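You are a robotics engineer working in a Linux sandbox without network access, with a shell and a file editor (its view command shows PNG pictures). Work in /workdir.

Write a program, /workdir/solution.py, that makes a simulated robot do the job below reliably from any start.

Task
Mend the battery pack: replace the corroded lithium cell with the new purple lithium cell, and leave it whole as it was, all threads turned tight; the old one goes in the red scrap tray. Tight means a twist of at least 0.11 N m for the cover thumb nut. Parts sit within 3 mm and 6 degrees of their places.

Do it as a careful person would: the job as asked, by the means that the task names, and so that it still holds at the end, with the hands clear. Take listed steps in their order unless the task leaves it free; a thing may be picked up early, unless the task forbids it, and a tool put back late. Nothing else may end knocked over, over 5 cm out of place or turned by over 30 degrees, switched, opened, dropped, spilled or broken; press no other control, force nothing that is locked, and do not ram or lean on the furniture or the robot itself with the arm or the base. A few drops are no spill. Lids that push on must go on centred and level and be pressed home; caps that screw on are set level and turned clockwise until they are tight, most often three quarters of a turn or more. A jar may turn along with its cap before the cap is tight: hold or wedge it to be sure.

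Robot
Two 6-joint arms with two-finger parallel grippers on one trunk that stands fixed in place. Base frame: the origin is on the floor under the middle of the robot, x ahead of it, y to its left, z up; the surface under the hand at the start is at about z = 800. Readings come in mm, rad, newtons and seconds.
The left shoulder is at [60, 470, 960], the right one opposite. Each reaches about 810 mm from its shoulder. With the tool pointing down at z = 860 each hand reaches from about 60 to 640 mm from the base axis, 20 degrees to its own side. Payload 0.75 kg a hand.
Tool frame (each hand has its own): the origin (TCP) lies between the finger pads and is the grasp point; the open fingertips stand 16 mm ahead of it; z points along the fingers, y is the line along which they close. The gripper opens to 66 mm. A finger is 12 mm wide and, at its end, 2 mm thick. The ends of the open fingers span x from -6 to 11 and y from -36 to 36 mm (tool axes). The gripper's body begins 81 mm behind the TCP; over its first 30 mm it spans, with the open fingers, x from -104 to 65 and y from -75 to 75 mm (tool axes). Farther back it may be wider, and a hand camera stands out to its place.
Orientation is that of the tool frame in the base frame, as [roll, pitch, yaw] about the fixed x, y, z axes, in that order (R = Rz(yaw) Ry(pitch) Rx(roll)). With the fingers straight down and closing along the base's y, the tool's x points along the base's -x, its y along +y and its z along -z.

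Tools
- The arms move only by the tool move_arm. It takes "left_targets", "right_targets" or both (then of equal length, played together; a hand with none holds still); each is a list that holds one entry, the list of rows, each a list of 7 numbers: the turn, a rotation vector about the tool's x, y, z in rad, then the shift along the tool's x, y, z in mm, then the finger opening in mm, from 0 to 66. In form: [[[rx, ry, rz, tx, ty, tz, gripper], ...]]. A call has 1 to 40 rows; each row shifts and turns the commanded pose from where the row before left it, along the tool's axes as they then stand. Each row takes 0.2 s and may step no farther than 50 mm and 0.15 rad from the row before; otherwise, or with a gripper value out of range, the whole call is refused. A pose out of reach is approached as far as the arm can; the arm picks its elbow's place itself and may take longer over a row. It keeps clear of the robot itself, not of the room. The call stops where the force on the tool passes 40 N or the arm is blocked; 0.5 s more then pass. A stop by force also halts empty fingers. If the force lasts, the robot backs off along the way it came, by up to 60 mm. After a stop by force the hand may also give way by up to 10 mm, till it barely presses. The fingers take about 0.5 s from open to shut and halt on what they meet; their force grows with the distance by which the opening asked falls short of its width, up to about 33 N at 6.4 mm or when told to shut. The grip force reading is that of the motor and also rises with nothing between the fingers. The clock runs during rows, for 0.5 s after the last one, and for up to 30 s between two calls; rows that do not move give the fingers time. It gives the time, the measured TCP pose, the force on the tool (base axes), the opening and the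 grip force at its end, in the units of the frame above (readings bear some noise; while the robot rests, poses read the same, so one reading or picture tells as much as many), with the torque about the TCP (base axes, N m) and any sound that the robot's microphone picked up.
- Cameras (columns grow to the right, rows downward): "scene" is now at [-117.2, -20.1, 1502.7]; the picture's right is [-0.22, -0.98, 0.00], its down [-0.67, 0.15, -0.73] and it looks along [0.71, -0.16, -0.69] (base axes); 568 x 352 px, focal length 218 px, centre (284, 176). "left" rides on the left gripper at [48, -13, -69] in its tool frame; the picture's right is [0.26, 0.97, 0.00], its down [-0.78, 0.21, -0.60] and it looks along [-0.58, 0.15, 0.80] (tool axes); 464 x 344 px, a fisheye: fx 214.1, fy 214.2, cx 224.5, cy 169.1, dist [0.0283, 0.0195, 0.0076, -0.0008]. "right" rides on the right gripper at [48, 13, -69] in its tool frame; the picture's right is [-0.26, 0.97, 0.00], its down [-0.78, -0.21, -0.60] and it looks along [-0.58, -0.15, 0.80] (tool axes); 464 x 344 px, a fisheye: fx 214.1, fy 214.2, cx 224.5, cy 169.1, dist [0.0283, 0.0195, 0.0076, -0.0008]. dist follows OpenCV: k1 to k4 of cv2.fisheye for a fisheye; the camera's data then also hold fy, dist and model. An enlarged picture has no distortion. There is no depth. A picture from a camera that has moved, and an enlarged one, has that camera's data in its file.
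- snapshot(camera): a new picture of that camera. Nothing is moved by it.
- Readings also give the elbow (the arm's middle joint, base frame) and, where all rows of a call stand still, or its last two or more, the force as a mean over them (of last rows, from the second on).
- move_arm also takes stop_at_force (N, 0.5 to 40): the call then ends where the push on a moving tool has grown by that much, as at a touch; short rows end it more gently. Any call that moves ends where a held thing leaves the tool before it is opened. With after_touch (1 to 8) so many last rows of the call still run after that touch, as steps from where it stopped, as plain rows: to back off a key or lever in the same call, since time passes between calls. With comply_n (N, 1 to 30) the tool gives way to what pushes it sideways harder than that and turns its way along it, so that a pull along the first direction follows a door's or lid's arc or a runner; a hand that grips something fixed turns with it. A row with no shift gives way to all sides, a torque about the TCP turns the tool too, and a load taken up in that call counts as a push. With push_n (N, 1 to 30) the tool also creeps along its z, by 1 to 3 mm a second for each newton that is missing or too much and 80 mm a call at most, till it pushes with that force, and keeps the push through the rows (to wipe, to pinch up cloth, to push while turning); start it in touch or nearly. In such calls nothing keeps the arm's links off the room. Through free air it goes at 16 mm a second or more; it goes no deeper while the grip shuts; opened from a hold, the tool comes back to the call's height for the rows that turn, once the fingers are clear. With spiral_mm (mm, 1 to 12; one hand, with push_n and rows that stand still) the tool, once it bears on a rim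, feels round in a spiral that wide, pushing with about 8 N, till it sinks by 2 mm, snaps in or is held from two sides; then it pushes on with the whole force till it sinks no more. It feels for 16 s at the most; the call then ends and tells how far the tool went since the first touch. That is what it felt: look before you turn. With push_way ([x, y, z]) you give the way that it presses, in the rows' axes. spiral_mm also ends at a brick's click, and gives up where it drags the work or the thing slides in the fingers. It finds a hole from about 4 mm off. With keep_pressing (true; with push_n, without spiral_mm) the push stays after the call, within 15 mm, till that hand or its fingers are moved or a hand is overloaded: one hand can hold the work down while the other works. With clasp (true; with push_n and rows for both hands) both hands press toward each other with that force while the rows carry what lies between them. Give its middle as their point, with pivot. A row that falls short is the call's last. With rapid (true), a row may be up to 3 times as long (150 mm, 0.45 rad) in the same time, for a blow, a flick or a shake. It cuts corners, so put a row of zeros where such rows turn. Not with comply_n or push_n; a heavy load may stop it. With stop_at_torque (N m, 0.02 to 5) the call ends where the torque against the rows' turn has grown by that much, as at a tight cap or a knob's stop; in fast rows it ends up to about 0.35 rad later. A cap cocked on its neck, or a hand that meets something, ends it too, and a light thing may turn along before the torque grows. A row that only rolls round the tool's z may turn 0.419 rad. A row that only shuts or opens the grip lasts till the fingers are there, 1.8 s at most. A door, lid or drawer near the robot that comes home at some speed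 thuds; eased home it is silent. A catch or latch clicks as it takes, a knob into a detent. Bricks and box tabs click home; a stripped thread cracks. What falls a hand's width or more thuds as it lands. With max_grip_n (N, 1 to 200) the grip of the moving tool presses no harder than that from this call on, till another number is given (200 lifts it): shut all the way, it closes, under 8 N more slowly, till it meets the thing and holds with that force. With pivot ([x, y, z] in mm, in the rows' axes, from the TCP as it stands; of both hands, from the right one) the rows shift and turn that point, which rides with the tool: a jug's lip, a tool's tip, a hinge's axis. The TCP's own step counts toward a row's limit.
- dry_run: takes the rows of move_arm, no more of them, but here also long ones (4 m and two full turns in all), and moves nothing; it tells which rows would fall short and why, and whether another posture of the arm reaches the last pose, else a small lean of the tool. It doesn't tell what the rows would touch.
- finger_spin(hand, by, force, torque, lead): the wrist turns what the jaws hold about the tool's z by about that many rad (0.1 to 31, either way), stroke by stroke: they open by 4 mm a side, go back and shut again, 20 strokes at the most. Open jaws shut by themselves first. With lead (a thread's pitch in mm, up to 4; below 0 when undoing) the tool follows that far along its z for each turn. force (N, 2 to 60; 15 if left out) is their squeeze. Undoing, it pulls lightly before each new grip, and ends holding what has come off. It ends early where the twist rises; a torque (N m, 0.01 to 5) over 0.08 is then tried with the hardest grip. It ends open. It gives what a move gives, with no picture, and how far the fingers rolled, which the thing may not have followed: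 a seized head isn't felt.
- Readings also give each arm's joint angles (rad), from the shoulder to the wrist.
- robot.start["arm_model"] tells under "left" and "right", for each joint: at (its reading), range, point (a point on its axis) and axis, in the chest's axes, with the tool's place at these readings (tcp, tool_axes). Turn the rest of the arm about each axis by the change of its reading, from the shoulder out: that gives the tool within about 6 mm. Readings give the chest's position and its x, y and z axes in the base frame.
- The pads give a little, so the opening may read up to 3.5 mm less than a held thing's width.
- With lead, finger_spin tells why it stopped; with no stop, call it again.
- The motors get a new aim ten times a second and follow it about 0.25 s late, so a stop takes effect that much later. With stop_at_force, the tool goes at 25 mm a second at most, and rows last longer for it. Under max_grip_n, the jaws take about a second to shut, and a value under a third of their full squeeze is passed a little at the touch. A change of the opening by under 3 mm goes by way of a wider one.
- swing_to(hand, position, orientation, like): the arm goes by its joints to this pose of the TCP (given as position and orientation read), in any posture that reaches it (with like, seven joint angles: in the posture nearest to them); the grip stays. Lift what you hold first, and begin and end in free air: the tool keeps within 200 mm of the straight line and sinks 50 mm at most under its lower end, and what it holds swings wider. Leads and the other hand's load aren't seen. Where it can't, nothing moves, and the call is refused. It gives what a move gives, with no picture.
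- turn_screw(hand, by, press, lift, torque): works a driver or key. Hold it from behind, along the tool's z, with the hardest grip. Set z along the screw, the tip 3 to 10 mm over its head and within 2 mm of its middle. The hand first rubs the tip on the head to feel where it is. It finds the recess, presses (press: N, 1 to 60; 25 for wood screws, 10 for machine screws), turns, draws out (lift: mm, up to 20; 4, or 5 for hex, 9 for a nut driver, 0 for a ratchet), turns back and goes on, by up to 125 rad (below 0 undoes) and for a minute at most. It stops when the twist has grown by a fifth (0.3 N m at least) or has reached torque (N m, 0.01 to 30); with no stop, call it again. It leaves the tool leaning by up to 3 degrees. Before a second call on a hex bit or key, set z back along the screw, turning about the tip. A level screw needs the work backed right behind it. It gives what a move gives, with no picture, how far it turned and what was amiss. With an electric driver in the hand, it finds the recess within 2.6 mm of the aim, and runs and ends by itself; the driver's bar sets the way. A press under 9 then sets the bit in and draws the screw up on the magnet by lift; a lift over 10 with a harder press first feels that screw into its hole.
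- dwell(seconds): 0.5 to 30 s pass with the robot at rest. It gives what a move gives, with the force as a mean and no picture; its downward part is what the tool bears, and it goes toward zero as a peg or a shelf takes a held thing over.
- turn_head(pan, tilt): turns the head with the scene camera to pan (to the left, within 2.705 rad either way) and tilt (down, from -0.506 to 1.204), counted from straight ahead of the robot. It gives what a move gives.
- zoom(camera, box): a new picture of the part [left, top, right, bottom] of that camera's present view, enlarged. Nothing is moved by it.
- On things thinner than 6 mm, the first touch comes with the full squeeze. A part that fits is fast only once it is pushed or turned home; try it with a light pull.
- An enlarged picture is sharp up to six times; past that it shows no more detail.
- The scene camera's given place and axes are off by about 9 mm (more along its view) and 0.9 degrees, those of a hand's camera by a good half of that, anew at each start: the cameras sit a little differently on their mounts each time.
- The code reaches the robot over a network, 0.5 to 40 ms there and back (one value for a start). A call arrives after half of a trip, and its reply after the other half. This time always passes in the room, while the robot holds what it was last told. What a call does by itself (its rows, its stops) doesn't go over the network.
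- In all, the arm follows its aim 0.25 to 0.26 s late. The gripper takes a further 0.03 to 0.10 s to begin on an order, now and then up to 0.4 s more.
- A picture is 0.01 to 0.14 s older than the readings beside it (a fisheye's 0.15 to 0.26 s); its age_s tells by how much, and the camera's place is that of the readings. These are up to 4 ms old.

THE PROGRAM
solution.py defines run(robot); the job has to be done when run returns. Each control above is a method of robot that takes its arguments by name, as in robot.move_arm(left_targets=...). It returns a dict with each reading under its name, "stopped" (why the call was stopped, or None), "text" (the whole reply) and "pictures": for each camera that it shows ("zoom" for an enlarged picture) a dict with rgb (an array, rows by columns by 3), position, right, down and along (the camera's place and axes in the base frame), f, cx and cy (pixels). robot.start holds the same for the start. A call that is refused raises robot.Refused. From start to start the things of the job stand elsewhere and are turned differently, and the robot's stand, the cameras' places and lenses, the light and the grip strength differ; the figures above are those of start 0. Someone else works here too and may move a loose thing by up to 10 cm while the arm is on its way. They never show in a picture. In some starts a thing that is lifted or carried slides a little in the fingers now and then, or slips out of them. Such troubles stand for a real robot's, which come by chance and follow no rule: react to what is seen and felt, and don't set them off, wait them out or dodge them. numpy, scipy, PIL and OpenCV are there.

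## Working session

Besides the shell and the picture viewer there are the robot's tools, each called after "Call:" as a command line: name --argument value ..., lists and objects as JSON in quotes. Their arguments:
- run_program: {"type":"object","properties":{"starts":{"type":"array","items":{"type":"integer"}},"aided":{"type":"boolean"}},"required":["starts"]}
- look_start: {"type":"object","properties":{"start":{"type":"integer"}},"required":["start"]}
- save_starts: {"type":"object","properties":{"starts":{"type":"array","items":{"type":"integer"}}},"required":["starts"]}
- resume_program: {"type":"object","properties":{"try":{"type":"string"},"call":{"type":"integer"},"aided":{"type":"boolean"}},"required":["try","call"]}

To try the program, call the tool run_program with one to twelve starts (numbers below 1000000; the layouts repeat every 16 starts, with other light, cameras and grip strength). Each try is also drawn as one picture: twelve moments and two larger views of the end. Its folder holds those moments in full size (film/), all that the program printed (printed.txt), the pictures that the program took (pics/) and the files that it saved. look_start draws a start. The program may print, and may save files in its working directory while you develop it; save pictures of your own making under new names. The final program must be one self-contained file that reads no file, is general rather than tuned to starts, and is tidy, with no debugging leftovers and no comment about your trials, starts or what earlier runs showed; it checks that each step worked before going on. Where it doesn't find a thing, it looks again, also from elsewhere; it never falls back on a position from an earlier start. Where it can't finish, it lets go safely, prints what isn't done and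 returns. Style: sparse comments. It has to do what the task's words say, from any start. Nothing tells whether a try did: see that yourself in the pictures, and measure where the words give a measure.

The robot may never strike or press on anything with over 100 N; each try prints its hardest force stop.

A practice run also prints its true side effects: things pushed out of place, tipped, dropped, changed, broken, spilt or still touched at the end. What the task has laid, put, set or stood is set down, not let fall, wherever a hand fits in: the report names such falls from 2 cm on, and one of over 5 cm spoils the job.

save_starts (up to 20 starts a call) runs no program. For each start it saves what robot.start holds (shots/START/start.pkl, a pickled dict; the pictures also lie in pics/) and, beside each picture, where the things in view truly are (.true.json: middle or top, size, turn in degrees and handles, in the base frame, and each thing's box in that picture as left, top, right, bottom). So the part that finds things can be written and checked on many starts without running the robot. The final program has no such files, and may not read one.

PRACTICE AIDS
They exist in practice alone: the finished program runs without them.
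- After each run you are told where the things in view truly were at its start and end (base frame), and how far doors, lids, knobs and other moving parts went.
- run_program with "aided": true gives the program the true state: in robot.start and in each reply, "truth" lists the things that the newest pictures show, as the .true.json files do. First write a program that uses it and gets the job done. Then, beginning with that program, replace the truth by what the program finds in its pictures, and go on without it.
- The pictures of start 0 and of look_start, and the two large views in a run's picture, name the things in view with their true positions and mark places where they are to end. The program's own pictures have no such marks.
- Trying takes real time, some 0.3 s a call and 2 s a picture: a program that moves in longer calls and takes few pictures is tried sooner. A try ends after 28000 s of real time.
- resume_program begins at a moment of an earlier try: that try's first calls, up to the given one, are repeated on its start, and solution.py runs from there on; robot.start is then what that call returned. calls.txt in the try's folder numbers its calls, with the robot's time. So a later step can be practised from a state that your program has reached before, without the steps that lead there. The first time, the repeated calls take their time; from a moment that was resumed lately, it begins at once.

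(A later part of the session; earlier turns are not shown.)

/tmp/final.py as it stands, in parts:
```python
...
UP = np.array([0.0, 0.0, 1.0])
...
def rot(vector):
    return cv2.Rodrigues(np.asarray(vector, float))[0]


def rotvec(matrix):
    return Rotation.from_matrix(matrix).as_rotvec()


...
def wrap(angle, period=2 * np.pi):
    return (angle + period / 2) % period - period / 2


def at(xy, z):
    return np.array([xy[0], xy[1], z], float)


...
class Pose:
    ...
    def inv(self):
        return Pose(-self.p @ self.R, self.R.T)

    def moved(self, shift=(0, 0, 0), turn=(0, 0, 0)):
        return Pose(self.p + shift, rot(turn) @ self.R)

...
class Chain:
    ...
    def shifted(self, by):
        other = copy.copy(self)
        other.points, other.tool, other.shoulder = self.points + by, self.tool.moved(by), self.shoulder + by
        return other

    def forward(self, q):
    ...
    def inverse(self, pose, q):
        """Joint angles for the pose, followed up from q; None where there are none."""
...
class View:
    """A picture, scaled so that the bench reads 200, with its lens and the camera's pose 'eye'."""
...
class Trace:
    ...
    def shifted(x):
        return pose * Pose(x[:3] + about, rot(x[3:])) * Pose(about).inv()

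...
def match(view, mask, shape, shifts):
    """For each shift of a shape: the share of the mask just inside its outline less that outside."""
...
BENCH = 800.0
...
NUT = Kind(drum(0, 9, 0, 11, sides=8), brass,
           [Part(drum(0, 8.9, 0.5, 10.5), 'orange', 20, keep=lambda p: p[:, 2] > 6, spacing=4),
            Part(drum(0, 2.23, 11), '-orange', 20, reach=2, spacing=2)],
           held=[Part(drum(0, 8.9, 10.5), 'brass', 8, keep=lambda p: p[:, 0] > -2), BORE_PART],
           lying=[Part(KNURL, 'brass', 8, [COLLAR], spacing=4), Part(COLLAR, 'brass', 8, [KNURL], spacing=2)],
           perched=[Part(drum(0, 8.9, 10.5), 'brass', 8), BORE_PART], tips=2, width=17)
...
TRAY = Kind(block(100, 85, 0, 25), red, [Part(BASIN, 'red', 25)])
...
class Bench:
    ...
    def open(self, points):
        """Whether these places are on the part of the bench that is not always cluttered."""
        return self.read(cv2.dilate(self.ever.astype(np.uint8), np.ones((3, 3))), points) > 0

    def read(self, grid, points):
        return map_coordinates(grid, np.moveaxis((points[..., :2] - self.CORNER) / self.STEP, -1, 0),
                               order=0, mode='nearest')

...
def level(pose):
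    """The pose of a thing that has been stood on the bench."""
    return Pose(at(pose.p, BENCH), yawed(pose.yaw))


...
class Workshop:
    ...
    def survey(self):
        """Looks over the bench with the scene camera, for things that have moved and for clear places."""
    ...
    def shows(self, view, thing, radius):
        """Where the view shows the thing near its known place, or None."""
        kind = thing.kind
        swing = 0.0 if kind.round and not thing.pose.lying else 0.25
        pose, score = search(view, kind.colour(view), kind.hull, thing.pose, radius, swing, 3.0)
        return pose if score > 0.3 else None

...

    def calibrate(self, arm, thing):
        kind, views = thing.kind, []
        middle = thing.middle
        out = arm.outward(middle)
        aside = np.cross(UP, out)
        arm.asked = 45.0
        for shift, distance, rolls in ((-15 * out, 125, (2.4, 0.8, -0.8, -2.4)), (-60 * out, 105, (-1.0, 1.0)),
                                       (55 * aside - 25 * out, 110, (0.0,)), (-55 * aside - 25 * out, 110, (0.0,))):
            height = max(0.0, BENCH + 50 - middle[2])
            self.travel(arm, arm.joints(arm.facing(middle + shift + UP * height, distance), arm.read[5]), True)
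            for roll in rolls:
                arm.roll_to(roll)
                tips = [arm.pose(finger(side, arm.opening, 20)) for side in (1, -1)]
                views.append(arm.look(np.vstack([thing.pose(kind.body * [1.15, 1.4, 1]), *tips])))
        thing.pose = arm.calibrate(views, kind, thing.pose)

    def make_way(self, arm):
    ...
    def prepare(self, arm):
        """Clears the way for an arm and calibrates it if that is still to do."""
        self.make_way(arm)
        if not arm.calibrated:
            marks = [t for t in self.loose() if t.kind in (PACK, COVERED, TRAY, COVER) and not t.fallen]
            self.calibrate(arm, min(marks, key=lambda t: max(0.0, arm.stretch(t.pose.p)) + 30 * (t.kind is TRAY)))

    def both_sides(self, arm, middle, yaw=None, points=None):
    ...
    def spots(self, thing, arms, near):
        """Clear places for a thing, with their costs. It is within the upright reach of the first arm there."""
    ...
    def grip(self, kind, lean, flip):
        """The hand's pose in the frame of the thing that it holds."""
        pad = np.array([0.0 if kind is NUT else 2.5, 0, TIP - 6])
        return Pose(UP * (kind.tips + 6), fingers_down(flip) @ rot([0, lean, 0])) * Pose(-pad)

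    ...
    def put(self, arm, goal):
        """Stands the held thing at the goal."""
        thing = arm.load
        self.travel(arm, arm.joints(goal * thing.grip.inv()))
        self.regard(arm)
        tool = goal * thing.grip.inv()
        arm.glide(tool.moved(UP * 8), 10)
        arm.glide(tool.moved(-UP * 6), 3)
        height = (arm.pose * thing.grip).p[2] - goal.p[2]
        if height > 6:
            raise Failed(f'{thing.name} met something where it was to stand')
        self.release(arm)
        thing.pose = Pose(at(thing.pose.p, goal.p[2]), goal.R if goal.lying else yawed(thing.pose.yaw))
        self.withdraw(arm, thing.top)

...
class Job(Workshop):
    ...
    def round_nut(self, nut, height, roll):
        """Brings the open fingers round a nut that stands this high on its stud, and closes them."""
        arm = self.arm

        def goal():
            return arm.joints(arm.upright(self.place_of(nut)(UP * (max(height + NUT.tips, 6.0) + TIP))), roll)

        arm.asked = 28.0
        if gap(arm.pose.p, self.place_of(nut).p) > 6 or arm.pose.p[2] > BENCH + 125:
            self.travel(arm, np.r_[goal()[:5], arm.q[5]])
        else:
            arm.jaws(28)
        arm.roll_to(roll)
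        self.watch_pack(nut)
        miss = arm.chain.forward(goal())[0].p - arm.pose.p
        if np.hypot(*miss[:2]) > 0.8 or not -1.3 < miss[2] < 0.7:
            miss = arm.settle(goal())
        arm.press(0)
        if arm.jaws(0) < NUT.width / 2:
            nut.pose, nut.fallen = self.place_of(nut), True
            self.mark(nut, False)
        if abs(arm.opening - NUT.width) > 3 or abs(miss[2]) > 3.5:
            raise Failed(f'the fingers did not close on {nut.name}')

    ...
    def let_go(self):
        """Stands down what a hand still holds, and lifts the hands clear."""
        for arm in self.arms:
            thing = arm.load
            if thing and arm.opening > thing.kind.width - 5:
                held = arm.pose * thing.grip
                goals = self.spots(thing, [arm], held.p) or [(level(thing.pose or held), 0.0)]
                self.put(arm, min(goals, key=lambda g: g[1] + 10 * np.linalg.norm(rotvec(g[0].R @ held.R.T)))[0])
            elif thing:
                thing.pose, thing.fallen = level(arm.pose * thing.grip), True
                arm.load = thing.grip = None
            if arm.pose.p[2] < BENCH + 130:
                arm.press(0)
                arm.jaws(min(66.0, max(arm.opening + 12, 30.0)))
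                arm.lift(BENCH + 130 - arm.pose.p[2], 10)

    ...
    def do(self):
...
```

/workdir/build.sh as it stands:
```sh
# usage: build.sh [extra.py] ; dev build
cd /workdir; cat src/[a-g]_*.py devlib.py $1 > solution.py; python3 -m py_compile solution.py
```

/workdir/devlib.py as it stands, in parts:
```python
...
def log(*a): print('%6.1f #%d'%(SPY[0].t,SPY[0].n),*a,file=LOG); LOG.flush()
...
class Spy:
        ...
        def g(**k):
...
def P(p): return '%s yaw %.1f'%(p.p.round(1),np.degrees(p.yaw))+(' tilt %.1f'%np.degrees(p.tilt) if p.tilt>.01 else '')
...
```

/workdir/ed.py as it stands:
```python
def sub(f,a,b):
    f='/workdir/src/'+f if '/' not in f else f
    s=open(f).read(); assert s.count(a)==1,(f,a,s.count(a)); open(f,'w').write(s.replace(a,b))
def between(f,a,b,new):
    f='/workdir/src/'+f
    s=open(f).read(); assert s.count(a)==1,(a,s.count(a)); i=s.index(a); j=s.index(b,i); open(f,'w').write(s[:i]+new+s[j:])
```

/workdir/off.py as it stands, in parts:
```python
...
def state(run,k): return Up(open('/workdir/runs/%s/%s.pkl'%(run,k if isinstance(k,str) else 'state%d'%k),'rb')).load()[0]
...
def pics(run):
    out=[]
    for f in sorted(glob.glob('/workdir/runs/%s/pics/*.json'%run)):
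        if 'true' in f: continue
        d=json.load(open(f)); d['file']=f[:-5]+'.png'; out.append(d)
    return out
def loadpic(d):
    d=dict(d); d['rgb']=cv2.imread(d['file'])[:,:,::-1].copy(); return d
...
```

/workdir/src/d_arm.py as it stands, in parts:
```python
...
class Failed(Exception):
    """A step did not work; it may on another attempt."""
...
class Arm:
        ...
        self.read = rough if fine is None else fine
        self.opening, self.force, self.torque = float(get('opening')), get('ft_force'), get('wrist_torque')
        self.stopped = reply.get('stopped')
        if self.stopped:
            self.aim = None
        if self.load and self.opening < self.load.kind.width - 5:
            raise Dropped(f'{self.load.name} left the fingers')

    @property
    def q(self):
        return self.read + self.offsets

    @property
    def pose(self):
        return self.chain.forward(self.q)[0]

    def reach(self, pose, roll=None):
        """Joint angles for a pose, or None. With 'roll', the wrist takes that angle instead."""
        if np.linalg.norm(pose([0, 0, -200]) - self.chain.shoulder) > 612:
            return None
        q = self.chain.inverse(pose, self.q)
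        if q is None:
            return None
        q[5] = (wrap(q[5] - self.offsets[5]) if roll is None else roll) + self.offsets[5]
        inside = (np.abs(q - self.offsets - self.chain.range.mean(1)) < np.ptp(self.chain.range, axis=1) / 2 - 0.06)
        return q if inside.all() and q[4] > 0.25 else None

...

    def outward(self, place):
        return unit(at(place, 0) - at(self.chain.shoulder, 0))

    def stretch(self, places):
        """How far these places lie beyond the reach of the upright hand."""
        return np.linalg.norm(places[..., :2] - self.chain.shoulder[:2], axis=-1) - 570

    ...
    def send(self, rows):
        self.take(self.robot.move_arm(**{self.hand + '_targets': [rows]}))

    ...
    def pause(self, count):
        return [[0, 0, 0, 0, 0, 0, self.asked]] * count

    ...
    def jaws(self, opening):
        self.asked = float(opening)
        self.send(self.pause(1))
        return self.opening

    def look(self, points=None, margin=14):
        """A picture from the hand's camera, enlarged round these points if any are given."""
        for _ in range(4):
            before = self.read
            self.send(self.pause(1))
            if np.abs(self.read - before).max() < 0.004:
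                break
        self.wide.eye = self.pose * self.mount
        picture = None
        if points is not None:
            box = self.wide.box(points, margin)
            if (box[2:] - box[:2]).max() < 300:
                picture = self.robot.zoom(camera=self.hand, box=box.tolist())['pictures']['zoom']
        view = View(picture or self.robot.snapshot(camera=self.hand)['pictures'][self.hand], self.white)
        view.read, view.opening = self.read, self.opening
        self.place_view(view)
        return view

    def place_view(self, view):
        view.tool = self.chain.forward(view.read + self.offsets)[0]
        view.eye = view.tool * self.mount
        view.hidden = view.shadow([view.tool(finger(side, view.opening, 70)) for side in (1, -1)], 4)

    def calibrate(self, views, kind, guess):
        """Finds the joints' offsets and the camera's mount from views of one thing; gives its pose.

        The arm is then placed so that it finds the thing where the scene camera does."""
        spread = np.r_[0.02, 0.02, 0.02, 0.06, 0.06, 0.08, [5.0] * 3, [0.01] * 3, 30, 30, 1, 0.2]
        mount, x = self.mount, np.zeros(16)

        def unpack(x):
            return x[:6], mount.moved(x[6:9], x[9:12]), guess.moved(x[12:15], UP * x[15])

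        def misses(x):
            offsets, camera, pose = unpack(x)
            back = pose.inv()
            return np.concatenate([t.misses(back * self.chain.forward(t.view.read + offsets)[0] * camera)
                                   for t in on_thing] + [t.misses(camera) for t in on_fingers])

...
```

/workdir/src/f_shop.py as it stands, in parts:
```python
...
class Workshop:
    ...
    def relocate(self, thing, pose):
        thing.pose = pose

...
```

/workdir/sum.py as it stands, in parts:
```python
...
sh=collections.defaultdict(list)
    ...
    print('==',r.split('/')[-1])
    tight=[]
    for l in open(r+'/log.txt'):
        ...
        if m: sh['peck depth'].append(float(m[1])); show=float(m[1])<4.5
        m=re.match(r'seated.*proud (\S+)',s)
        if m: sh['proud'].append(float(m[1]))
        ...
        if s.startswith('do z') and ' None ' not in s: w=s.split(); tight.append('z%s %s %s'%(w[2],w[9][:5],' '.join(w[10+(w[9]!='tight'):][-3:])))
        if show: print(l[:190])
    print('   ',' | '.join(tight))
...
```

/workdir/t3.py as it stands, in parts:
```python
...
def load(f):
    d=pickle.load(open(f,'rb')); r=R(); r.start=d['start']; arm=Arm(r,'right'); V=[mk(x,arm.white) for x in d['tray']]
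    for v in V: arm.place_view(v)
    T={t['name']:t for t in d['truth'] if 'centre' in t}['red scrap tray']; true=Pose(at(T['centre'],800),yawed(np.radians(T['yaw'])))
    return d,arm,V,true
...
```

View /tmp/m.png

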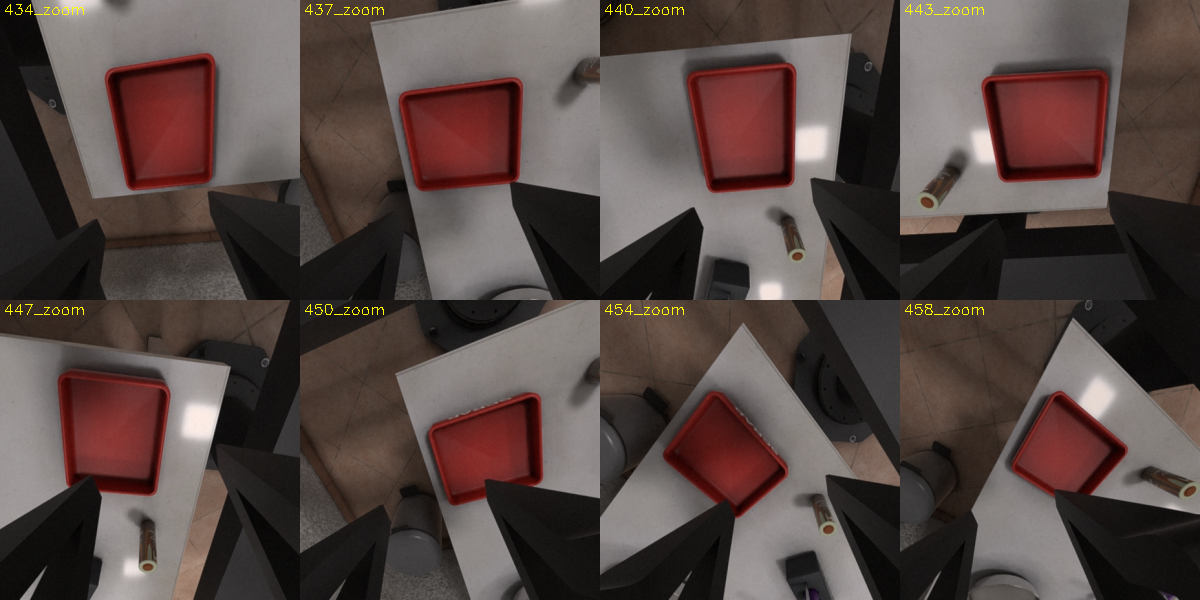

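```bash
cd /workdir && cat > /tmp/cal.py <<'E'
exec(open('/workdir/off.py').read())
def calviews(run,arm,names):
    vs=[]; q=arm.read.copy()
    for p in pics(run):
        if os.path.basename(p['file'])[:3] in names:
            v=View(loadpic(p),arm.white)
            tool=v.eye*arm.mount.inv()
            best=None
            for roll in (-2,0,2):
                c=arm.model.inverse(tool,np.r_[q[:5],roll])
                if c is not None: c[5]=wrap(c[5]); best=c
            v.read,v.opening=best,45.0; arm.place_view(v); vs.append(v)
    return vs
if __name__=='__main__':
    job=state('037_start72',5); arm=job.arms[1]
    vs=calviews('037_start72',arm,'434 437 440 443 447 450 454 458'.split())
    try: arm.calibrate(vs,TRAY,job.tray.pose)
    except Failed as e: print(e)
    x,m,a,b=arm.last_fit
    print(np.degrees(x[:6]),x[6:9],np.degrees(x[9:12]),x[12:])
    mount=arm.mount.moved(x[6:9],x[9:12]) if not arm.calibrated else arm.mount
    print('thing',[(t.expected,len(t.found)) for t in a]); print('fingers',[(t.expected,len(t.found),(abs(t.misses(mount))<1.2).sum()) for t in b])
    print((abs(m)<1.2).sum(),len(m))
E
python3 /tmp/cal.py; cat > /tmp/t.py <<'E'
exec(open('/workdir/off.py').read())
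job=state('037_start51',6); arm=job.arm
print(arm.chain.range)
E
python3 /tmp/t.py; grep -a "move the new\|put the\|grasp the new" runs/037_start51/log.txt | cut -c1-200; python3 - <<'E'
import json,glob
for f in sorted(glob.glob('/workdir/runs/037_start51/pics/*.json'))[-9:]:
    d=json.load(open(f)); print(f[-14:],d['position'],d['along'])
E
```

```text
[-0.07  0.12 -0.23  0.78  3.34 -4.07] [-1.25  0.53  0.61] [0.43 0.51 0.29] [-19.01 -15.55   0.27   0.02]
thing [(np.int64(112), 112), (np.int64(105), 105), (np.int64(110), 110), (np.int64(110), 110), (np.int64(98), 98), (np.int64(83), 83), (np.int64(85), 85), (np.int64(73), 73)]
fingers [(np.int64(76), 63, np.int64(40)), (np.int64(79), 71, np.int64(52)), (np.int64(81), 74, np.int64(54)), (np.int64(76), 37, np.int64(25)), (np.int64(86), 58, np.int64(33)), (np.int64(69), 69, np.int64(47)), (np.int64(68), 68, np.int64(49)), (np.int64(56), 46, np.int64(31))]
1079 1262
[[-3.05  3.05]
 [-1.82  1.22]
 [ 0.03  3.11]
 [-3.05  3.05]
 [-1.83  2.2 ]
 [-3.05  3.05]]
  63.4 #63 put the pack [436. 152. 800.] yaw -71.2 height -0.2
 409.8 #354 put the cover [424. 388. 800.] yaw -30.0 height 0.6
 446.7 #384 put the contact board [476. 552. 800.] yaw 90.0 height 0.6
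 483.5 #414 put the corroded cell [332. 112. 800.] yaw -45.0 height 1.0
 520.0 #443 put the corroded cell [361.2 -70.2 804. ] yaw -67.5 height 0.4
 541.5 #465 move the new cell [62.5 80.8]
 565.2 #482 grasp the new cell miss [-0.42 -0.21 -0.71] q [ 0.79  0.84  1.02  0.25  0.77 -0.47] lean 0.55
/535_zoom.json [252.1, 169.3, 907.0] [0.7855, -0.4504, -0.4243]
/541_zoom.json [252.3, 170.8, 902.9] [0.7806, -0.4451, -0.4387]
/548_zoom.json [251.2, 168.5, 902.8] [0.7815, -0.4461, -0.4363]
/554_zoom.json [251.4, 168.8, 904.2] [0.7851, -0.4386, -0.4375]
/560_zoom.json [252.9, 169.1, 905.3] [0.7845, -0.4466, -0.4304]
/565_zoom.json [252.8, 169.5, 905.0] [0.7806, -0.4437, -0.4402]
/570_zoom.json [252.1, 168.1, 905.2] [0.7829, -0.4467, -0.433]
/575_zoom.json [251.3, 168.1, 903.6] [0.7825, -0.4455, -0.4349]
/580_zoom.json [251.9, 168.3, 903.6] [0.7824, -0.4425, -0.4383]
```

```bash
cd /workdir && cat > /tmp/t.py <<'E'
exec(open('/workdir/off.py').read())
job=state('037_start51',6); arm=job.arm
p=pics('037_start51')[-1]; v=View(loadpic(p),arm.white)
m0=Pose([48,-13,-69],np.array([[0.26,0.97,0],[-0.78,0.21,-0.6],[-0.58,0.15,0.8]]).T); m0.R=rot(rotvec(m0.R))
tool=v.eye*m0.inv()
q=arm.model.inverse(tool,np.array([.8,.8,1.2,0.2,.7,-.5])); print(q,P(tool), arm.offsets)
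t=arm.chain.forward(q+arm.offsets)[0]
arm.read=q
for dz in (0,-5,-10,-15,-20,-30): print(dz,arm.chain.inverse(t.moved(UP*dz),q),arm.reach(t.moved(UP*dz)) is not None)
E
python3 /tmp/t.py
```

```text
[ 0.97  0.18  2.14 -0.29  0.35  0.57] [317.9 131.  865. ] yaw 144.2 tilt 151.4 [ 0.   -0.   -0.   -0.02 -0.03 -0.07]
0 [ 0.97  0.18  2.14 -0.31  0.31  0.5 ] True
-5 [ 0.97  0.19  2.14 -0.32  0.3   0.52] True
-10 [ 0.97  0.2   2.15 -0.34  0.28  0.54] True
-15 [ 0.97  0.21  2.15 -0.36  0.27  0.56] True
-20 [ 0.97  0.23  2.16 -0.38  0.25  0.58] True
-30 [ 0.97  0.25  2.16 -0.44  0.22  0.64] False
```

```bash
cd /workdir && grep -n "jaws(\|\.reach(\|calibrated" src/*.py | cut -c1-170
```

```text
src/d_arm.py:26:        self.load, self.calibrated = None, False
src/d_arm.py:67:        q = self.reach(pose, roll)
src/d_arm.py:87:            if self.reach(pose.moved(UP * 15 + self.outward(target) * 8), 0.0) is not None:
src/d_arm.py:214:    def jaws(self, opening):
src/d_arm.py:274:        self.calibrated = all(sum((np.abs(t.misses(eye(t))) < 1.2).sum() for t in traces)
src/d_arm.py:278:        if not self.calibrated:
src/f_shop.py:140:        log('calibrated', arm.hand, P(thing.pose), np.degrees(arm.offsets), arm.last_fit[0][6:9], arm.chain.shoulder, 'share %.2f' % ((abs(arm.last_fit[
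src/f_shop.py:148:        return min(self.arms, key=lambda arm: max(0.0, arm.stretch(place)) + 40 * (not arm.calibrated))
src/f_shop.py:153:        if not arm.calibrated:
src/f_shop.py:293:            q = arm.reach(tool)
src/f_shop.py:294:            if q is None or arm.reach(Pose(at(tool.p, max(tool.p[2] + 30, BENCH + 125)), tool.R)) is None:
src/f_shop.py:378:        if abs(arm.jaws(0) - thing.kind.width) > 3.5:
src/f_shop.py:390:        arm.jaws(min(66.0, thing.kind.width + 18))
src/f_shop.py:414:        costs = [self.plan(arm, thing, goals(arm))[0] + 15 * (not arm.calibrated) for arm in self.arms]
src/g_job.py:63:            self.arm.calibrated = False
src/g_job.py:135:            arm.jaws(28)
src/g_job.py:143:        if arm.jaws(0) < NUT.width / 2:
src/g_job.py:198:            arm.jaws(28)
src/g_job.py:402:            self.travel(arm, arm.joints(tool(high if arm.reach(tool(high)) is not None else high - 2.7 * aside)), True)
src/g_job.py:472:                arm.jaws(min(66.0, max(arm.opening + 12, 30.0)))
```

```bash
cd /workdir && python3 - <<'E'
from ed import *
# reach with a margin
between('d_arm.py','    def reach(self','    def outward(','''    def reach(self, pose, roll=None, spare=0.08):
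        """Joint angles for a pose that keep 'spare' from the limits, or None. With 'roll', the wrist takes that."""
        if np.linalg.norm(pose([0, 0, -200]) - self.chain.shoulder) > 620 - 100 * spare:
            return None
        q = self.chain.inverse(pose, self.q)
        if q is None:
            return None
        q[5] = (wrap(q[5] - self.offsets[5]) if roll is None else roll) + self.offsets[5]
        left = np.ptp(self.chain.range, axis=1) / 2 - np.abs(q - self.offsets - self.chain.range.mean(1))
        return q if left.min() > 0.02 + spare and q[4] > 0.12 + 3 * spare else None

    def joints(self, pose, roll=None):
        q = self.reach(pose, roll, 0.0)
        if q is None:
            raise Failed('a place is out of reach')
        return q

''')
sub('d_arm.py','''        self.load, self.calibrated = None, False
''','''        self.load, self.calibrated, self.failures = None, False, 0
''')
sub('d_arm.py','''    def reach(self''','''    @property
    def handicap(self):
        """The cost of the calibration, while that is still to do."""
        return 0 if self.calibrated else 25 + 100 * self.failures

    def reach(self''')
between('d_arm.py','    def jaws(self','    def look(','''    def jaws(self, opening, width=None):
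        """Opens the fingers, or shuts them on a thing of this width; tells whether they got there."""
        self.asked = float(opening)
        for _ in range(3):
            self.send(self.pause(1))
            if abs(self.opening - (width or opening)) < 3.3:
                return True
        return False

''')
between('d_arm.py','''        """Finds the joints' offsets''','        spread = np.r_','''        """Finds the joints' offsets and the camera's mount from views of one thing; gives its pose."""
''')
s=open('src/d_arm.py').read(); i=s.index('        self.calibrated = all(')
open('src/d_arm.py','w').write(s[:i]+'''
        def share(traces, eye):
            return sum((np.abs(t.misses(eye(t))) < 1.2).sum() for t in traces) / max(1, sum(t.expected for t in traces))

        self.calibrated = (share(on_thing, lambda t: pose.inv() * t.view.eye) > 0.6
                           and share(on_fingers, lambda t: self.mount) > 0.3)
        log('calibration shares', share(on_thing, lambda t: pose.inv() * t.view.eye), share(on_fingers, lambda t: self.mount))  #dev
        if not self.calibrated:
            self.offsets, self.mount, self.failures = np.zeros(6), mount, self.failures + 1
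            raise Failed('the hand camera did not show what was expected')
        return pose
''')
sub('f_shop.py','''    def calibrate(self, arm, thing):
''','''    def calibrate(self, arm, thing):
        """Calibrates an arm at a thing, and places it so that it finds the thing where the scene camera does."""
''')
sub('f_shop.py','''        thing.pose = arm.calibrate(views, kind, thing.pose)
''','''        before, pose = thing.pose, arm.calibrate(views, kind, thing.pose)
        after = self.shows(self.survey(), thing, 60) or before
        shift = min((at(seen.p, BENCH) - pose.p for seen in (before, after)), key=np.linalg.norm)
        arm.chain, thing.pose = arm.chain.shifted(shift), pose.moved(shift)
''')
sub('f_shop.py','+ 40 * (not arm.calibrated))','+ arm.handicap)')
sub('f_shop.py','+ 15 * (not arm.calibrated) for','+ arm.handicap for')
sub('f_shop.py','''            self.calibrate(arm, min(marks, key=lambda t: max(0.0, arm.stretch(t.pose.p)) + 30 * (t.kind is TRAY)))
''','''            marks.sort(key=lambda t: max(0.0, arm.stretch(t.pose.p)) + 30 * (t.kind is TRAY))
            self.calibrate(arm, marks[arm.failures // 2 % len(marks)])
''')
sub('f_shop.py','if abs(arm.jaws(0) - thing.kind.width) > 3.5:','if not arm.jaws(0, thing.kind.width):')
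sub('g_job.py','''        if arm.jaws(0) < NUT.width / 2:
''','''        closed = arm.jaws(0, NUT.width)
        if arm.opening < NUT.width / 2:
''')
sub('g_job.py','if abs(arm.opening - NUT.width) > 3 or abs(miss[2]) > 3.5:','if not closed or abs(miss[2]) > 3.5:')
sub('f_shop.py','''        if height > 6:
''','''        if height > 6:
            self.bench.clear &= np.linalg.norm(self.bench.GRID - goal.p[:2], axis=-1) > 25
''')
sub('g_job.py','''                goals = self.spots(thing, [arm], held.p) or [(level(thing.pose or held), 0.0)]
                self.put(arm, min(goals, key=lambda g: g[1] + 10 * np.linalg.norm(rotvec(g[0].R @ held.R.T)))[0])
''','''                goals = [(cost + 10 * np.linalg.norm(rotvec(pose.R @ held.R.T)), pose)
                         for pose, cost in self.spots(thing, [arm], held.p)
                         if arm.reach(pose * thing.grip.inv()) is not None]
                self.put(arm, min(goals, key=lambda goal: goal[0], default=(0, level(thing.pose or held)))[1])
''')
E
sed -i 's/            if not hasattr(job.bench,.ever.).*/            for a in job.arms: a.__dict__.setdefault("failures",0)/' devlib.py
sed -i "s/^def state(run,k): return \(.*\)$/def state(run,k):\n    job=\1\n    for a in job.arms: a.__dict__.setdefault('failures',0)\n    return job/" off.py
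python3 final.py /tmp/final.py; python3 /tmp/cal.py | head -3; grep -ah "calibrated " runs/03[0127]*/log.txt | sed 's/.*\] \[\(.*\)\] share.*/\1/' | tr '\n' ';' | cut -c1-1200; grep -a -h "closed\|op [0-9]" runs/037_start49/log.txt | head -3
```

```text
once numpy
once __call__
once __mul__
undefined set() 1751 lines
[-0.07  0.12 -0.23  0.78  3.34 -4.07] [-1.25  0.53  0.61] [0.43 0.51 0.29] [-19.01 -15.55   0.27   0.02]
thing [(np.int64(112), 112), (np.int64(105), 105), (np.int64(110), 110), (np.int64(110), 110), (np.int64(98), 98), (np.int64(83), 83), (np.int64(85), 85), (np.int64(73), 73)]
fingers [(np.int64(76), 63, np.int64(40)), (np.int64(79), 71, np.int64(52)), (np.int64(81), 74, np.int64(54)), (np.int64(76), 37, np.int64(25)), (np.int64(86), 58, np.int64(33)), (np.int64(69), 69, np.int64(47)), (np.int64(68), 68, np.int64(49)), (np.int64(56), 46, np.int64(31))]
 76.44 464.57 959.9 ;  78.83 -486.28  959.9 ; 53.6  473.16 959.8 ; 51.81 472.91 959.8 ; 54.49 471.35 959.9 ;  60.15 -467.73  959.9 ;  61.26 -468.45  959.9 ; 68.42 473.25 959.9 ; 47.5 451.4 959.9; 45.54 449.99 959.9 ; 52.51 468.96 960.  ; 52.25 468.9  960.  ;  55.59 -473.97  960.  ; 56.61 444.65 960.1 ; 54.24 443.22 960.1 ;  58.37 -491.18  960.1 ; 48.1 477.9 959.8;  66.94 -455.89  959.8 ;  49.19 -479.51  959.9 ; 32.98 463.73 959.9 ; 74.49 467.22 960.  ; 74.69 466.47 960.  ; 64.55 475.65 959.9 ; 65.85 475.13 959.9 ;  83.69 -468.19  959.9 ; 61.74 473.8  959.9 ; 63.16 472.88 959.9 ;  59.06 -463.98  959.9 ; 53.3  463.28 960.  ;  57.79 -474.79  960.  ; 69.58 462.97 960.  ;  68.99 -469.51  960.  ; 66.53 466.88 960.  ; 84.44 475.6  959.8 ;  62.83 -467.29  959.8 ; 56.05 464.62 959.21; 54.57 464.22 960.65; 65.08 463.62 958.98; 65.46 462.98 960.  ; 56.3  460.31 959.07; 58.96 462.8  959.79; 70.99 479.42 962.41;
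 836.5 #732    run z 4.9 op 15.5 undone 36.3 [ 0.03 -0.01]
 854.8 #749    run z 4.6 op 15.5 undone 30.6 [0.03 0.02]
 873.4 #766    run z 2.7 op 16.6 undone 24.9 [0.04 0.03]
```

```bash
cd /workdir && python3 - <<'E'
from ed import *
sub('f_shop.py','''        arm.chain, thing.pose = arm.chain.shifted(shift), pose.moved(shift)
''','''        arm.chain = arm.chain.shifted(shift)
        self.relocate(thing, pose.moved(shift))
''')
s=open('sum.py').read()
s=s.replace("        if show: print(l[:190])","        shown+=show\n        if show and shown<14: print(l[:170])").replace("    tight=[]","    tight=[]; shown=0")
s=s.replace("        m=re.match(r'seated","        m=re.match(r'nut height (\\S+)',s)\n        if m: sh['nut height'].append(float(m[1])); show=float(m[1])>5\n        m=re.match(r'calibration shares (\\S+) (\\S+)',s)\n        if m: sh['cal thing'].append(float(m[1])); sh['cal fingers'].append(float(m[2]))\n        m=re.match(r'seated")
open('sum.py','w').write(s)
E
sh build.sh && cp -r src old/src_040
```

```text
(no output)
```

Call:
run_program --starts '[88,67,54,55,57,58,59,60]' --aided false

```text
start 88: the program ran to its end; ended at 1431 s after 1286 calls; force stops 0; side effects: none; picture: runs/040_start88/film.png
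truly, at the start (base frame, mm): battery case middle [369.0, 48.0, 849.0], turned -110.0 degrees; purple lithium cell middle [462.0, 64.0, 832.0], turned 10.0 degrees; orange battery cover middle [369.0, 48.0, 865.0], turned -110.0 degrees; cover thumb nut middle [384.0, 92.0, 894.0], turned -110.0 degrees; cover thumb nut middle [353.0, 3.0, 894.0], turned -110.0 degrees; red scrap tray top [310.0, -165.0, 804.0], turned -90.0 degrees; red scrap tray middle [310.0, -165.0, 812.0], turned -90.0 degrees; purple spare board middle [495.0, 295.0, 804.0], turned -113.0 degrees; pliers middle [581.0, 229.0, 807.0], turned 2.0 degrees; silver rechargeable cell middle [540.0, 330.0, 807.0], turned 169.0 degrees; steel parts dish middle [570.0, -100.0, 821.0], turned -90.0 degrees; blue rechargeable cell middle [570.0, 330.0, 807.0], turned 174.0 degrees; parts scale middle [610.0, 130.0, 809.0], turned -90.0 degrees; green rechargeable cell middle [600.0, 330.0, 807.0], turned -180.0 degrees; flux pen middle [604.0, 387.0, 807.0], turned -97.0 degrees; circuit board with a cold joint middle [550.0, 470.0, 806.0], turned -84.0 degrees
truly, at the end (base frame, mm): battery case middle [369.0, 48.0, 849.0], turned -110.0 degrees; orange battery cover middle [370.0, 49.0, 865.0], turned -109.0 degrees; cover thumb nut middle [385.0, 92.0, 894.0], turned -179.0 degrees; cover thumb nut middle [353.0, 4.0, 894.0], turned 141.0 degrees; corroded lithium cell middle [308.0, -165.0, 836.0], turned -84.0 degrees; red scrap tray top [310.0, -166.0, 804.0], turned -90.0 degrees; red scrap tray middle [310.0, -166.0, 812.0], turned -90.0 degrees; purple spare board middle [495.0, 295.0, 804.0], turned -113.0 degrees; wing nut middle [508.0, 535.0, 807.0], turned -50.0 degrees; silver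 rechargeable cell middle [540.0, 330.0, 807.0], turned 169.0 degrees; circuit board with a cold joint middle [550.0, 470.0, 806.0], turned -84.0 degrees; blue rechargeable cell middle [570.0, 330.0, 807.0], turned 174.0 degrees; brass wool tip cleaner middle [560.0, 585.0, 814.0], turned -90.0 degrees; green rechargeable cell middle [600.0, 330.0, 807.0], turned -180.0 degrees; flux pen middle [604.0, 387.0, 807.0], turned -97.0 degrees; pliers middle [581.0, 229.0, 807.0], turned 2.0 degrees
truly, parts that move: parts scale tare button slides from 0 (shut) to 2 (open) mm: -0 at the start, -0 to -0 on the way, -0 at the end; top drawer unit drawer slides from 0 (shut) to 455 (open) mm: 0 at the start, 0 to 0 on the way, 0 at the end
tightening thumb nut 1: the fingers did not close on thumb nut 1
tightening thumb nut 1: the fingers did not close on thumb nut 1
tightening thumb nut 1: the pack is not where it was
done

start 67: the program ran to its end; ended at 1244 s after 1119 calls; force stops 0; side effects: none; picture: runs/040_start67/film.png
truly, at the start (base frame, mm): battery case middle [480.0, 101.0, 849.0], turned -71.0 degrees; purple lithium cell middle [485.0, -22.0, 832.0], turned 144.0 degrees; orange battery cover middle [480.0, 101.0, 865.0], turned -71.0 degrees; cover thumb nut middle [465.0, 145.0, 894.0], turned -71.0 degrees; cover thumb nut middle [494.0, 56.0, 894.0], turned -71.0 degrees; red scrap tray top [348.0, -66.0, 804.0], turned 33.0 degrees; red scrap tray middle [348.0, -66.0, 812.0], turned 33.0 degrees; purple spare board middle [545.0, 345.0, 804.0], turned -113.0 degrees
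truly, at the end (base frame, mm): battery case middle [479.0, 102.0, 849.0], turned -73.0 degrees; orange battery cover middle [480.0, 101.0, 865.0], turned -73.0 degrees; cover thumb nut middle [465.0, 147.0, 894.0], turned 95.0 degrees; cover thumb nut middle [493.0, 57.0, 894.0], turned -75.0 degrees; corroded lithium cell middle [346.0, -68.0, 836.0], turned -65.0 degrees; red scrap tray top [349.0, -67.0, 804.0], turned 33.0 degrees; purple spare board middle [545.0, 345.0, 804.0], turned -113.0 degrees; red scrap tray middle [349.0, -67.0, 812.0], turned 33.0 degrees; silver rechargeable cell middle [590.0, 380.0, 807.0], turned 169.0 degrees; wing nut middle [558.0, 585.0, 807.0], turned -50.0 degrees
truly, parts that move: parts scale tare button slides from 0 (shut) to 2 (open) mm: -0 at the start, -0 to -0 on the way, -0 at the end; charger spring contact slides from 0 (shut) to 4 (open) mm: -0 at the start, -0 to -0 on the way, -0 at the end; top drawer unit drawer slides from 0 (shut) to 455 (open) mm: 0 at the start, 0 to 0 on the way, 0 at the end
done

start 54: the program ran to its end; ended at 1378 s after 1179 calls; force stops 0; side effects: none; picture: runs/040_start54/film.png
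truly, at the start (base frame, mm): battery case middle [291.0, 28.0, 849.0], turned -80.0 degrees; purple lithium cell middle [389.0, -114.0, 832.0], turned 85.0 degrees; orange battery cover middle [291.0, 28.0, 865.0], turned -80.0 degrees; cover thumb nut middle [283.0, 75.0, 894.0], turned -80.0 degrees; cover thumb nut middle [299.0, -18.0, 894.0], turned -80.0 degrees; red scrap tray top [292.0, -115.0, 804.0], turned -21.0 degrees; red scrap tray middle [292.0, -115.0, 812.0], turned -21.0 degrees; parts scale tare button middle [524.0, 75.0, 819.0], slid to -0.0 (shut 0.0, open 2.0); steel parts dish middle [570.0, -100.0, 821.0], turned -90.0 degrees; purple spare board middle [495.0, 295.0, 804.0], turned -113.0 degrees; pliers middle [581.0, 229.0, 807.0], turned 2.0 degrees; parts scale middle [610.0, 130.0, 809.0], turned -90.0 degrees
truly, at the end (base frame, mm): battery case middle [302.0, 47.0, 849.0], turned -61.0 degrees; orange battery cover middle [302.0, 47.0, 865.0], turned -61.0 degrees; cover thumb nut middle [288.0, 184.0, 805.0], turned 158.0 degrees; cover thumb nut middle [381.0, 238.0, 808.0], turned -113.0 degrees; corroded lithium cell middle [288.0, -117.0, 836.0], turned -109.0 degrees; red scrap tray top [292.0, -116.0, 804.0], turned -21.0 degrees; purple spare board middle [495.0, 295.0, 804.0], turned -113.0 degrees; wing nut middle [508.0, 535.0, 807.0], turned -50.0 degrees; red scrap tray middle [292.0, -116.0, 812.0], turned -21.0 degrees; silver rechargeable cell middle [540.0, 330.0, 807.0], turned 169.0 degrees; circuit board with a cold joint middle [550.0, 470.0, 806.0], turned -84.0 degrees; large washer middle [503.0, 575.0, 801.0], turned -10.0 degrees; blue rechargeable cell middle [570.0, 330.0, 807.0], turned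 174.0 degrees; brass wool tip cleaner middle [560.0, 585.0, 814.0], turned -90.0 degrees; green rechargeable cell middle [600.0, 330.0, 807.0], turned -180.0 degrees; flux pen middle [604.0, 387.0, 807.0], turned -97.0 degrees
truly, parts that move: parts scale tare button slides from 0 (shut) to 2 (open) mm: -0 at the start, -0 to -0 on the way, -0 at the end; top drawer unit drawer slides from 0 (shut) to 455 (open) mm: 0 at the start, 0 to 0 on the way, 0 at the end
putting back the contact board: the fingers did not close on the contact board
tightening thumb nut 1: the fingers did not close on thumb nut 1
tightening thumb nut 1: neither hand can move thumb nut 1
tightening thumb nut 1: thumb nut 1 could not be stood up
tightening thumb nut 1: thumb nut 1 could not be stood up
tightening thumb nut 1: thumb nut 1 could not be stood up
tightening thumb nut 1: thumb nut 1 could not be stood up
not done: tightening thumb nut 1, tightening thumb nut 2, trying thumb nut 1 again, putting the pack back in its place

start 55: the program ran to its end; ended at 1363 s after 1252 calls; force stops 0; side effects: none; picture: runs/040_start55/film.png
truly, at the start (base frame, mm): battery case middle [289.0, 10.0, 849.0], turned -80.0 degrees; purple lithium cell middle [441.0, -70.0, 832.0], turned 52.0 degrees; orange battery cover middle [289.0, 10.0, 865.0], turned -80.0 degrees; cover thumb nut middle [281.0, 56.0, 894.0], turned -80.0 degrees; cover thumb nut middle [297.0, -36.0, 894.0], turned -80.0 degrees; red scrap tray top [414.0, -226.0, 804.0], turned 24.0 degrees; red scrap tray middle [414.0, -226.0, 812.0], turned 24.0 degrees; steel parts dish middle [570.0, -200.0, 821.0], turned -90.0 degrees; purple spare board middle [495.0, 195.0, 804.0],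 turned -113.0 degrees; parts scale middle [610.0, 30.0, 809.0], turned -90.0 degrees; pliers middle [581.0, 129.0, 807.0], turned 2.0 degrees; silver rechargeable cell middle [540.0, 230.0, 807.0], turned 169.0 degrees; blue rechargeable cell middle [570.0, 230.0, 807.0], turned 174.0 degrees
truly, at the end (base frame, mm): battery case middle [280.0, 15.0, 849.0], turned -86.0 degrees; orange battery cover middle [281.0, 15.0, 865.0], turned -86.0 degrees; cover thumb nut middle [277.0, 62.0, 894.0], turned 149.0 degrees; cover thumb nut middle [283.0, -31.0, 894.0], turned 26.0 degrees; corroded lithium cell middle [412.0, -225.0, 836.0], turned 44.0 degrees; red scrap tray top [416.0, -225.0, 804.0], turned 24.0 degrees; red scrap tray middle [416.0, -225.0, 812.0], turned 24.0 degrees; wing nut middle [508.0, 435.0, 807.0], turned -50.0 degrees; large nut middle [488.0, 510.0, 803.0], turned -90.0 degrees; large washer middle [503.0, 475.0, 801.0], turned -10.0 degrees; circuit board with a cold joint middle [550.0, 370.0, 806.0], turned -84.0 degrees; brass wool tip cleaner middle [560.0, 485.0, 814.0], turned -90.0 degrees; purple spare board middle [495.0, 195.0, 804.0], turned -113.0 degrees; silver rechargeable cell middle [540.0, 230.0, 807.0], turned 169.0 degrees; blue rechargeable cell middle [570.0, 230.0, 807.0], turned 174.0 degrees; soldering iron cord middle [528.0, 655.0, 808.0]
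truly, parts that move: parts scale tare button slides from 0 (shut) to 2 (open) mm: -0 at the start, -0 to -0 on the way, -0 at the end
tightening thumb nut 1: thumb nut 1 does not go on its stud
done

start 57: the program ran to its end; ended at 1198 s after 1065 calls; force stops 1, the hardest at 40 N; side effects: none; picture: runs/040_start57/film.png
truly, at the start (base frame, mm): battery case middle [318.0, 51.0, 849.0], turned -57.0 degrees; purple lithium cell middle [383.0, -41.0, 832.0], turned 142.0 degrees; orange battery cover middle [318.0, 51.0, 865.0], turned -57.0 degrees; cover thumb nut middle [292.0, 91.0, 894.0], turned -57.0 degrees; cover thumb nut middle [343.0, 12.0, 894.0], turned -57.0 degrees; red scrap tray top [362.0, -148.0, 804.0], turned 91.0 degrees; red scrap tray middle [362.0, -148.0, 812.0], turned 91.0 degrees; parts scale tare button middle [524.0, 75.0, 819.0], slid to -0.0 (shut 0.0, open 2.0); purple spare board middle [495.0, 295.0, 804.0], turned -113.0 degrees; pliers middle [581.0, 229.0, 807.0], turned 2.0 degrees; parts scale middle [610.0, 130.0, 809.0], turned -90.0 degrees; silver rechargeable cell middle [540.0, 330.0, 807.0], turned 169.0 degrees; blue rechargeable cell middle [570.0, 330.0, 807.0], turned 174.0 degrees; steel parts dish middle [570.0, -100.0, 821.0], turned -90.0 degrees; green rechargeable cell middle [600.0, 330.0, 807.0], turned 180.0 degrees; flux pen middle [604.0, 387.0, 807.0], turned -97.0 degrees
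truly, at the end (base frame, mm): battery case middle [309.0, 75.0, 849.0], turned -54.0 degrees; purple lithium cell middle [309.0, 75.0, 838.0], turned 123.0 degrees; orange battery cover middle [309.0, 74.0, 865.0], turned -54.0 degrees; cover thumb nut middle [282.0, 113.0, 894.0], turned 108.0 degrees; cover thumb nut middle [336.0, 36.0, 894.0], turned -59.0 degrees; corroded lithium cell middle [363.0, -149.0, 836.0], turned -93.0 degrees; red scrap tray top [363.0, -147.0, 804.0], turned 91.0 degrees; purple spare board middle [495.0, 295.0, 804.0], turned -113.0 degrees; red scrap tray middle [363.0, -147.0, 812.0], turned 91.0 degrees; wing nut middle [508.0, 535.0, 807.0], turned -50.0 degrees; silver rechargeable cell middle [540.0, 330.0, 807.0], turned 169.0 degrees; circuit board with a cold joint middle [550.0, 470.0, 806.0], turned -84.0 degrees; blue rechargeable cell middle [570.0, 330.0, 807.0], turned 174.0 degrees; brass wool tip cleaner middle [560.0, 585.0, 814.0], turned -90.0 degrees; green rechargeable cell middle [600.0, 330.0, 807.0], turned 180.0 degrees; flux pen middle [604.0, 387.0, 807.0], turned -97.0 degrees
truly, parts that move: parts scale tare button slides from 0 (shut) to 2 (open) mm: -0 at the start, -0 to -0 on the way, -0 at the end
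done

start 58: the program ran to its end; ended at 1308 s after 1164 calls; force stops 0; side effects: none; picture: runs/040_start58/film.png
truly, at the start (base frame, mm): battery case middle [444.0, -121.0, 849.0], turned -89.0 degrees; purple lithium cell middle [325.0, -87.0, 832.0], turned -143.0 degrees; orange battery cover middle [444.0, -121.0, 865.0], turned -89.0 degrees; cover thumb nut middle [446.0, -168.0, 894.0], turned -89.0 degrees; red scrap tray top [293.0, -205.0, 804.0], turned 88.0 degrees; parts scale tare button middle [524.0, -25.0, 819.0], slid to -0.0 (shut 0.0, open 2.0); red scrap tray middle [293.0, -205.0, 812.0], turned 88.0 degrees; purple spare board middle [495.0, 195.0, 804.0], turned -113.0 degrees; pliers middle [581.0, 129.0, 807.0], turned 2.0 degrees; parts scale middle [610.0, 30.0, 809.0], turned -90.0 degrees; silver rechargeable cell middle [540.0, 230.0, 807.0], turned 169.0 degrees; blue rechargeable cell middle [570.0, 230.0, 807.0], turned 174.0 degrees; green rechargeable cell middle [600.0, 230.0, 807.0], turned 180.0 degrees; steel parts dish middle [570.0, -200.0, 821.0], turned -90.0 degrees; flux pen middle [604.0, 287.0, 807.0], turned -97.0 degrees; circuit board with a cold joint middle [550.0, 370.0, 806.0], turned -84.0 degrees
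truly, at the end (base frame, mm): battery case middle [441.0, -122.0, 849.0], turned -90.0 degrees; purple lithium cell middle [441.0, -123.0, 838.0], turned -166.0 degrees; orange battery cover middle [442.0, -123.0, 865.0], turned -90.0 degrees; cover thumb nut middle [442.0, -75.0, 894.0], turned 66.0 degrees; cover thumb nut middle [441.0, -169.0, 894.0], turned -129.0 degrees; corroded lithium cell middle [292.0, -198.0, 836.0], turned -84.0 degrees; red scrap tray top [293.0, -205.0, 804.0], turned 88.0 degrees; red scrap tray middle [293.0, -205.0, 812.0], turned 88.0 degrees; wing nut middle [508.0, 435.0, 807.0], turned -50.0 degrees; large nut middle [488.0, 510.0, 803.0], turned -90.0 degrees; large washer middle [503.0, 475.0, 801.0], turned -10.0 degrees; circuit board with a cold joint middle [550.0, 370.0, 806.0], turned -84.0 degrees; brass wool tip cleaner middle [560.0, 485.0, 814.0], turned -90.0 degrees; purple spare board middle [495.0, 195.0, 804.0], turned -113.0 degrees; silver rechargeable cell middle [540.0, 230.0, 807.0], turned 169.0 degrees; blue rechargeable cell middle [570.0, 230.0, 807.0], turned 174.0 degrees
truly, parts that move: parts scale tare button slides from 0 (shut) to 2 (open) mm: -0 at the start, -0 to -0 on the way, -0 at the end; top drawer unit drawer slides from 0 (shut) to 455 (open) mm: 0 at the start, 0 to 0 on the way, 0 at the end
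putting back the cover: the cover is not where it was
done

start 59: the program ran to its end; ended at 1095 s after 1008 calls; force stops 0; side effects: none; picture: runs/040_start59/film.png
truly, at the start (base frame, mm): battery case middle [300.0, 198.0, 849.0], turned -79.0 degrees; purple lithium cell middle [269.0, 76.0, 832.0], turned 1.0 degrees; orange battery cover middle [300.0, 198.0, 865.0], turned -79.0 degrees; cover thumb nut middle [291.0, 244.0, 894.0], turned -79.0 degrees; cover thumb nut middle [309.0, 151.0, 894.0], turned -79.0 degrees; red scrap tray top [322.0, -53.0, 804.0], turned 148.0 degrees; purple spare board middle [495.0, 345.0, 804.0], turned -113.0 degrees; silver rechargeable cell middle [540.0, 380.0, 807.0], turned 169.0 degrees; blue rechargeable cell middle [570.0, 380.0, 807.0], turned 174.0 degrees
truly, at the end (base frame, mm): battery case middle [300.0, 199.0, 849.0], turned -80.0 degrees; orange battery cover middle [300.0, 199.0, 865.0], turned -80.0 degrees; cover thumb nut middle [291.0, 245.0, 894.0], turned 64.0 degrees; cover thumb nut middle [308.0, 153.0, 894.0], turned -160.0 degrees; corroded lithium cell middle [314.0, -56.0, 836.0], turned -69.0 degrees; red scrap tray top [322.0, -53.0, 804.0], turned 148.0 degrees; purple spare board middle [495.0, 345.0, 804.0], turned -113.0 degrees; silver rechargeable cell middle [540.0, 380.0, 807.0], turned 169.0 degrees; wing nut middle [508.0, 585.0, 807.0], turned -50.0 degrees; circuit board with a cold joint middle [550.0, 520.0, 806.0], turned -84.0 degrees; blue rechargeable cell middle [570.0, 380.0, 807.0], turned 174.0 degrees; pliers middle [581.0, 279.0, 807.0], turned 2.0 degrees; red scrap tray middle [322.0, -53.0, 812.0], turned 148.0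 degrees; green rechargeable cell middle [600.0, 380.0, 807.0], turned -180.0 degrees; flux pen middle [604.0, 437.0, 807.0], turned -97.0 degrees
truly, parts that move: parts scale tare button slides from 0 (shut) to 2 (open) mm: -0 at the start, -0 to -0 on the way, -0 at the end; top drawer unit drawer slides from 0 (shut) to 455 (open) mm: 0 at the start, 0 to 0 on the way, 0 at the end; fume fan switch turns from -10 (shut) to 10 (open) degrees: -10 at the start, -10 to -10 on the way, -10 at the end
done

start 60: the program ran to its end; ended at 1096 s after 1008 calls; force stops 0; side effects: none; picture: runs/040_start60/film.png
truly, at the start (base frame, mm): battery case middle [322.0, 161.0, 849.0], turned -95.0 degrees; purple lithium cell middle [413.0, 71.0, 832.0], turned 27.0 degrees; orange battery cover middle [322.0, 161.0, 865.0], turned -95.0 degrees; cover thumb nut middle [326.0, 208.0, 894.0], turned -95.0 degrees; cover thumb nut middle [318.0, 114.0, 894.0], turned -95.0 degrees; red scrap tray top [319.0, -94.0, 804.0], turned 25.0 degrees; red scrap tray middle [319.0, -94.0, 812.0], turned 25.0 degrees; parts scale tare button middle [524.0, 75.0, 819.0], slid to -0.0 (shut 0.0, open 2.0); purple spare board middle [495.0, 295.0, 804.0], turned -113.0 degrees; steel parts dish middle [570.0, -100.0, 821.0], turned -90.0 degrees; silver rechargeable cell middle [540.0, 330.0, 807.0], turned 169.0 degrees; blue rechargeable cell middle [570.0, 330.0, 807.0], turned 174.0 degrees; circuit board with a cold joint middle [550.0, 470.0, 806.0], turned -84.0 degrees; wing nut middle [508.0, 535.0, 807.0], turned -50.0 degrees; green rechargeable cell middle [600.0, 330.0, 807.0], turned 180.0 degrees; pliers middle [581.0, 229.0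, 807.0], turned 2.0 degrees
truly, at the end (base frame, mm): battery case middle [322.0, 162.0, 849.0], turned -94.0 degrees; orange battery cover middle [322.0, 163.0, 865.0], turned -94.0 degrees; cover thumb nut middle [325.0, 209.0, 894.0], turned -26.0 degrees; cover thumb nut middle [319.0, 116.0, 894.0], turned 136.0 degrees; corroded lithium cell middle [326.0, -103.0, 836.0], turned -124.0 degrees; red scrap tray top [319.0, -95.0, 804.0], turned 25.0 degrees; purple spare board middle [495.0, 295.0, 804.0], turned -113.0 degrees; wing nut middle [508.0, 535.0, 807.0], turned -50.0 degrees; red scrap tray middle [319.0, -95.0, 812.0], turned 25.0 degrees; silver rechargeable cell middle [540.0, 330.0, 807.0], turned 169.0 degrees; circuit board with a cold joint middle [550.0, 470.0, 806.0], turned -84.0 degrees; large washer middle [503.0, 575.0, 801.0], turned -10.0 degrees; blue rechargeable cell middle [570.0, 330.0, 807.0], turned 174.0 degrees
truly, parts that move: parts scale tare button slides from 0 (shut) to 2 (open) mm: -0 at the start, -0 to -0 on the way, -0 at the end; top drawer unit drawer slides from 0 (shut) to 455 (open) mm: 0 at the start, 0 to 0 on the way, 0 at the end
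done
```

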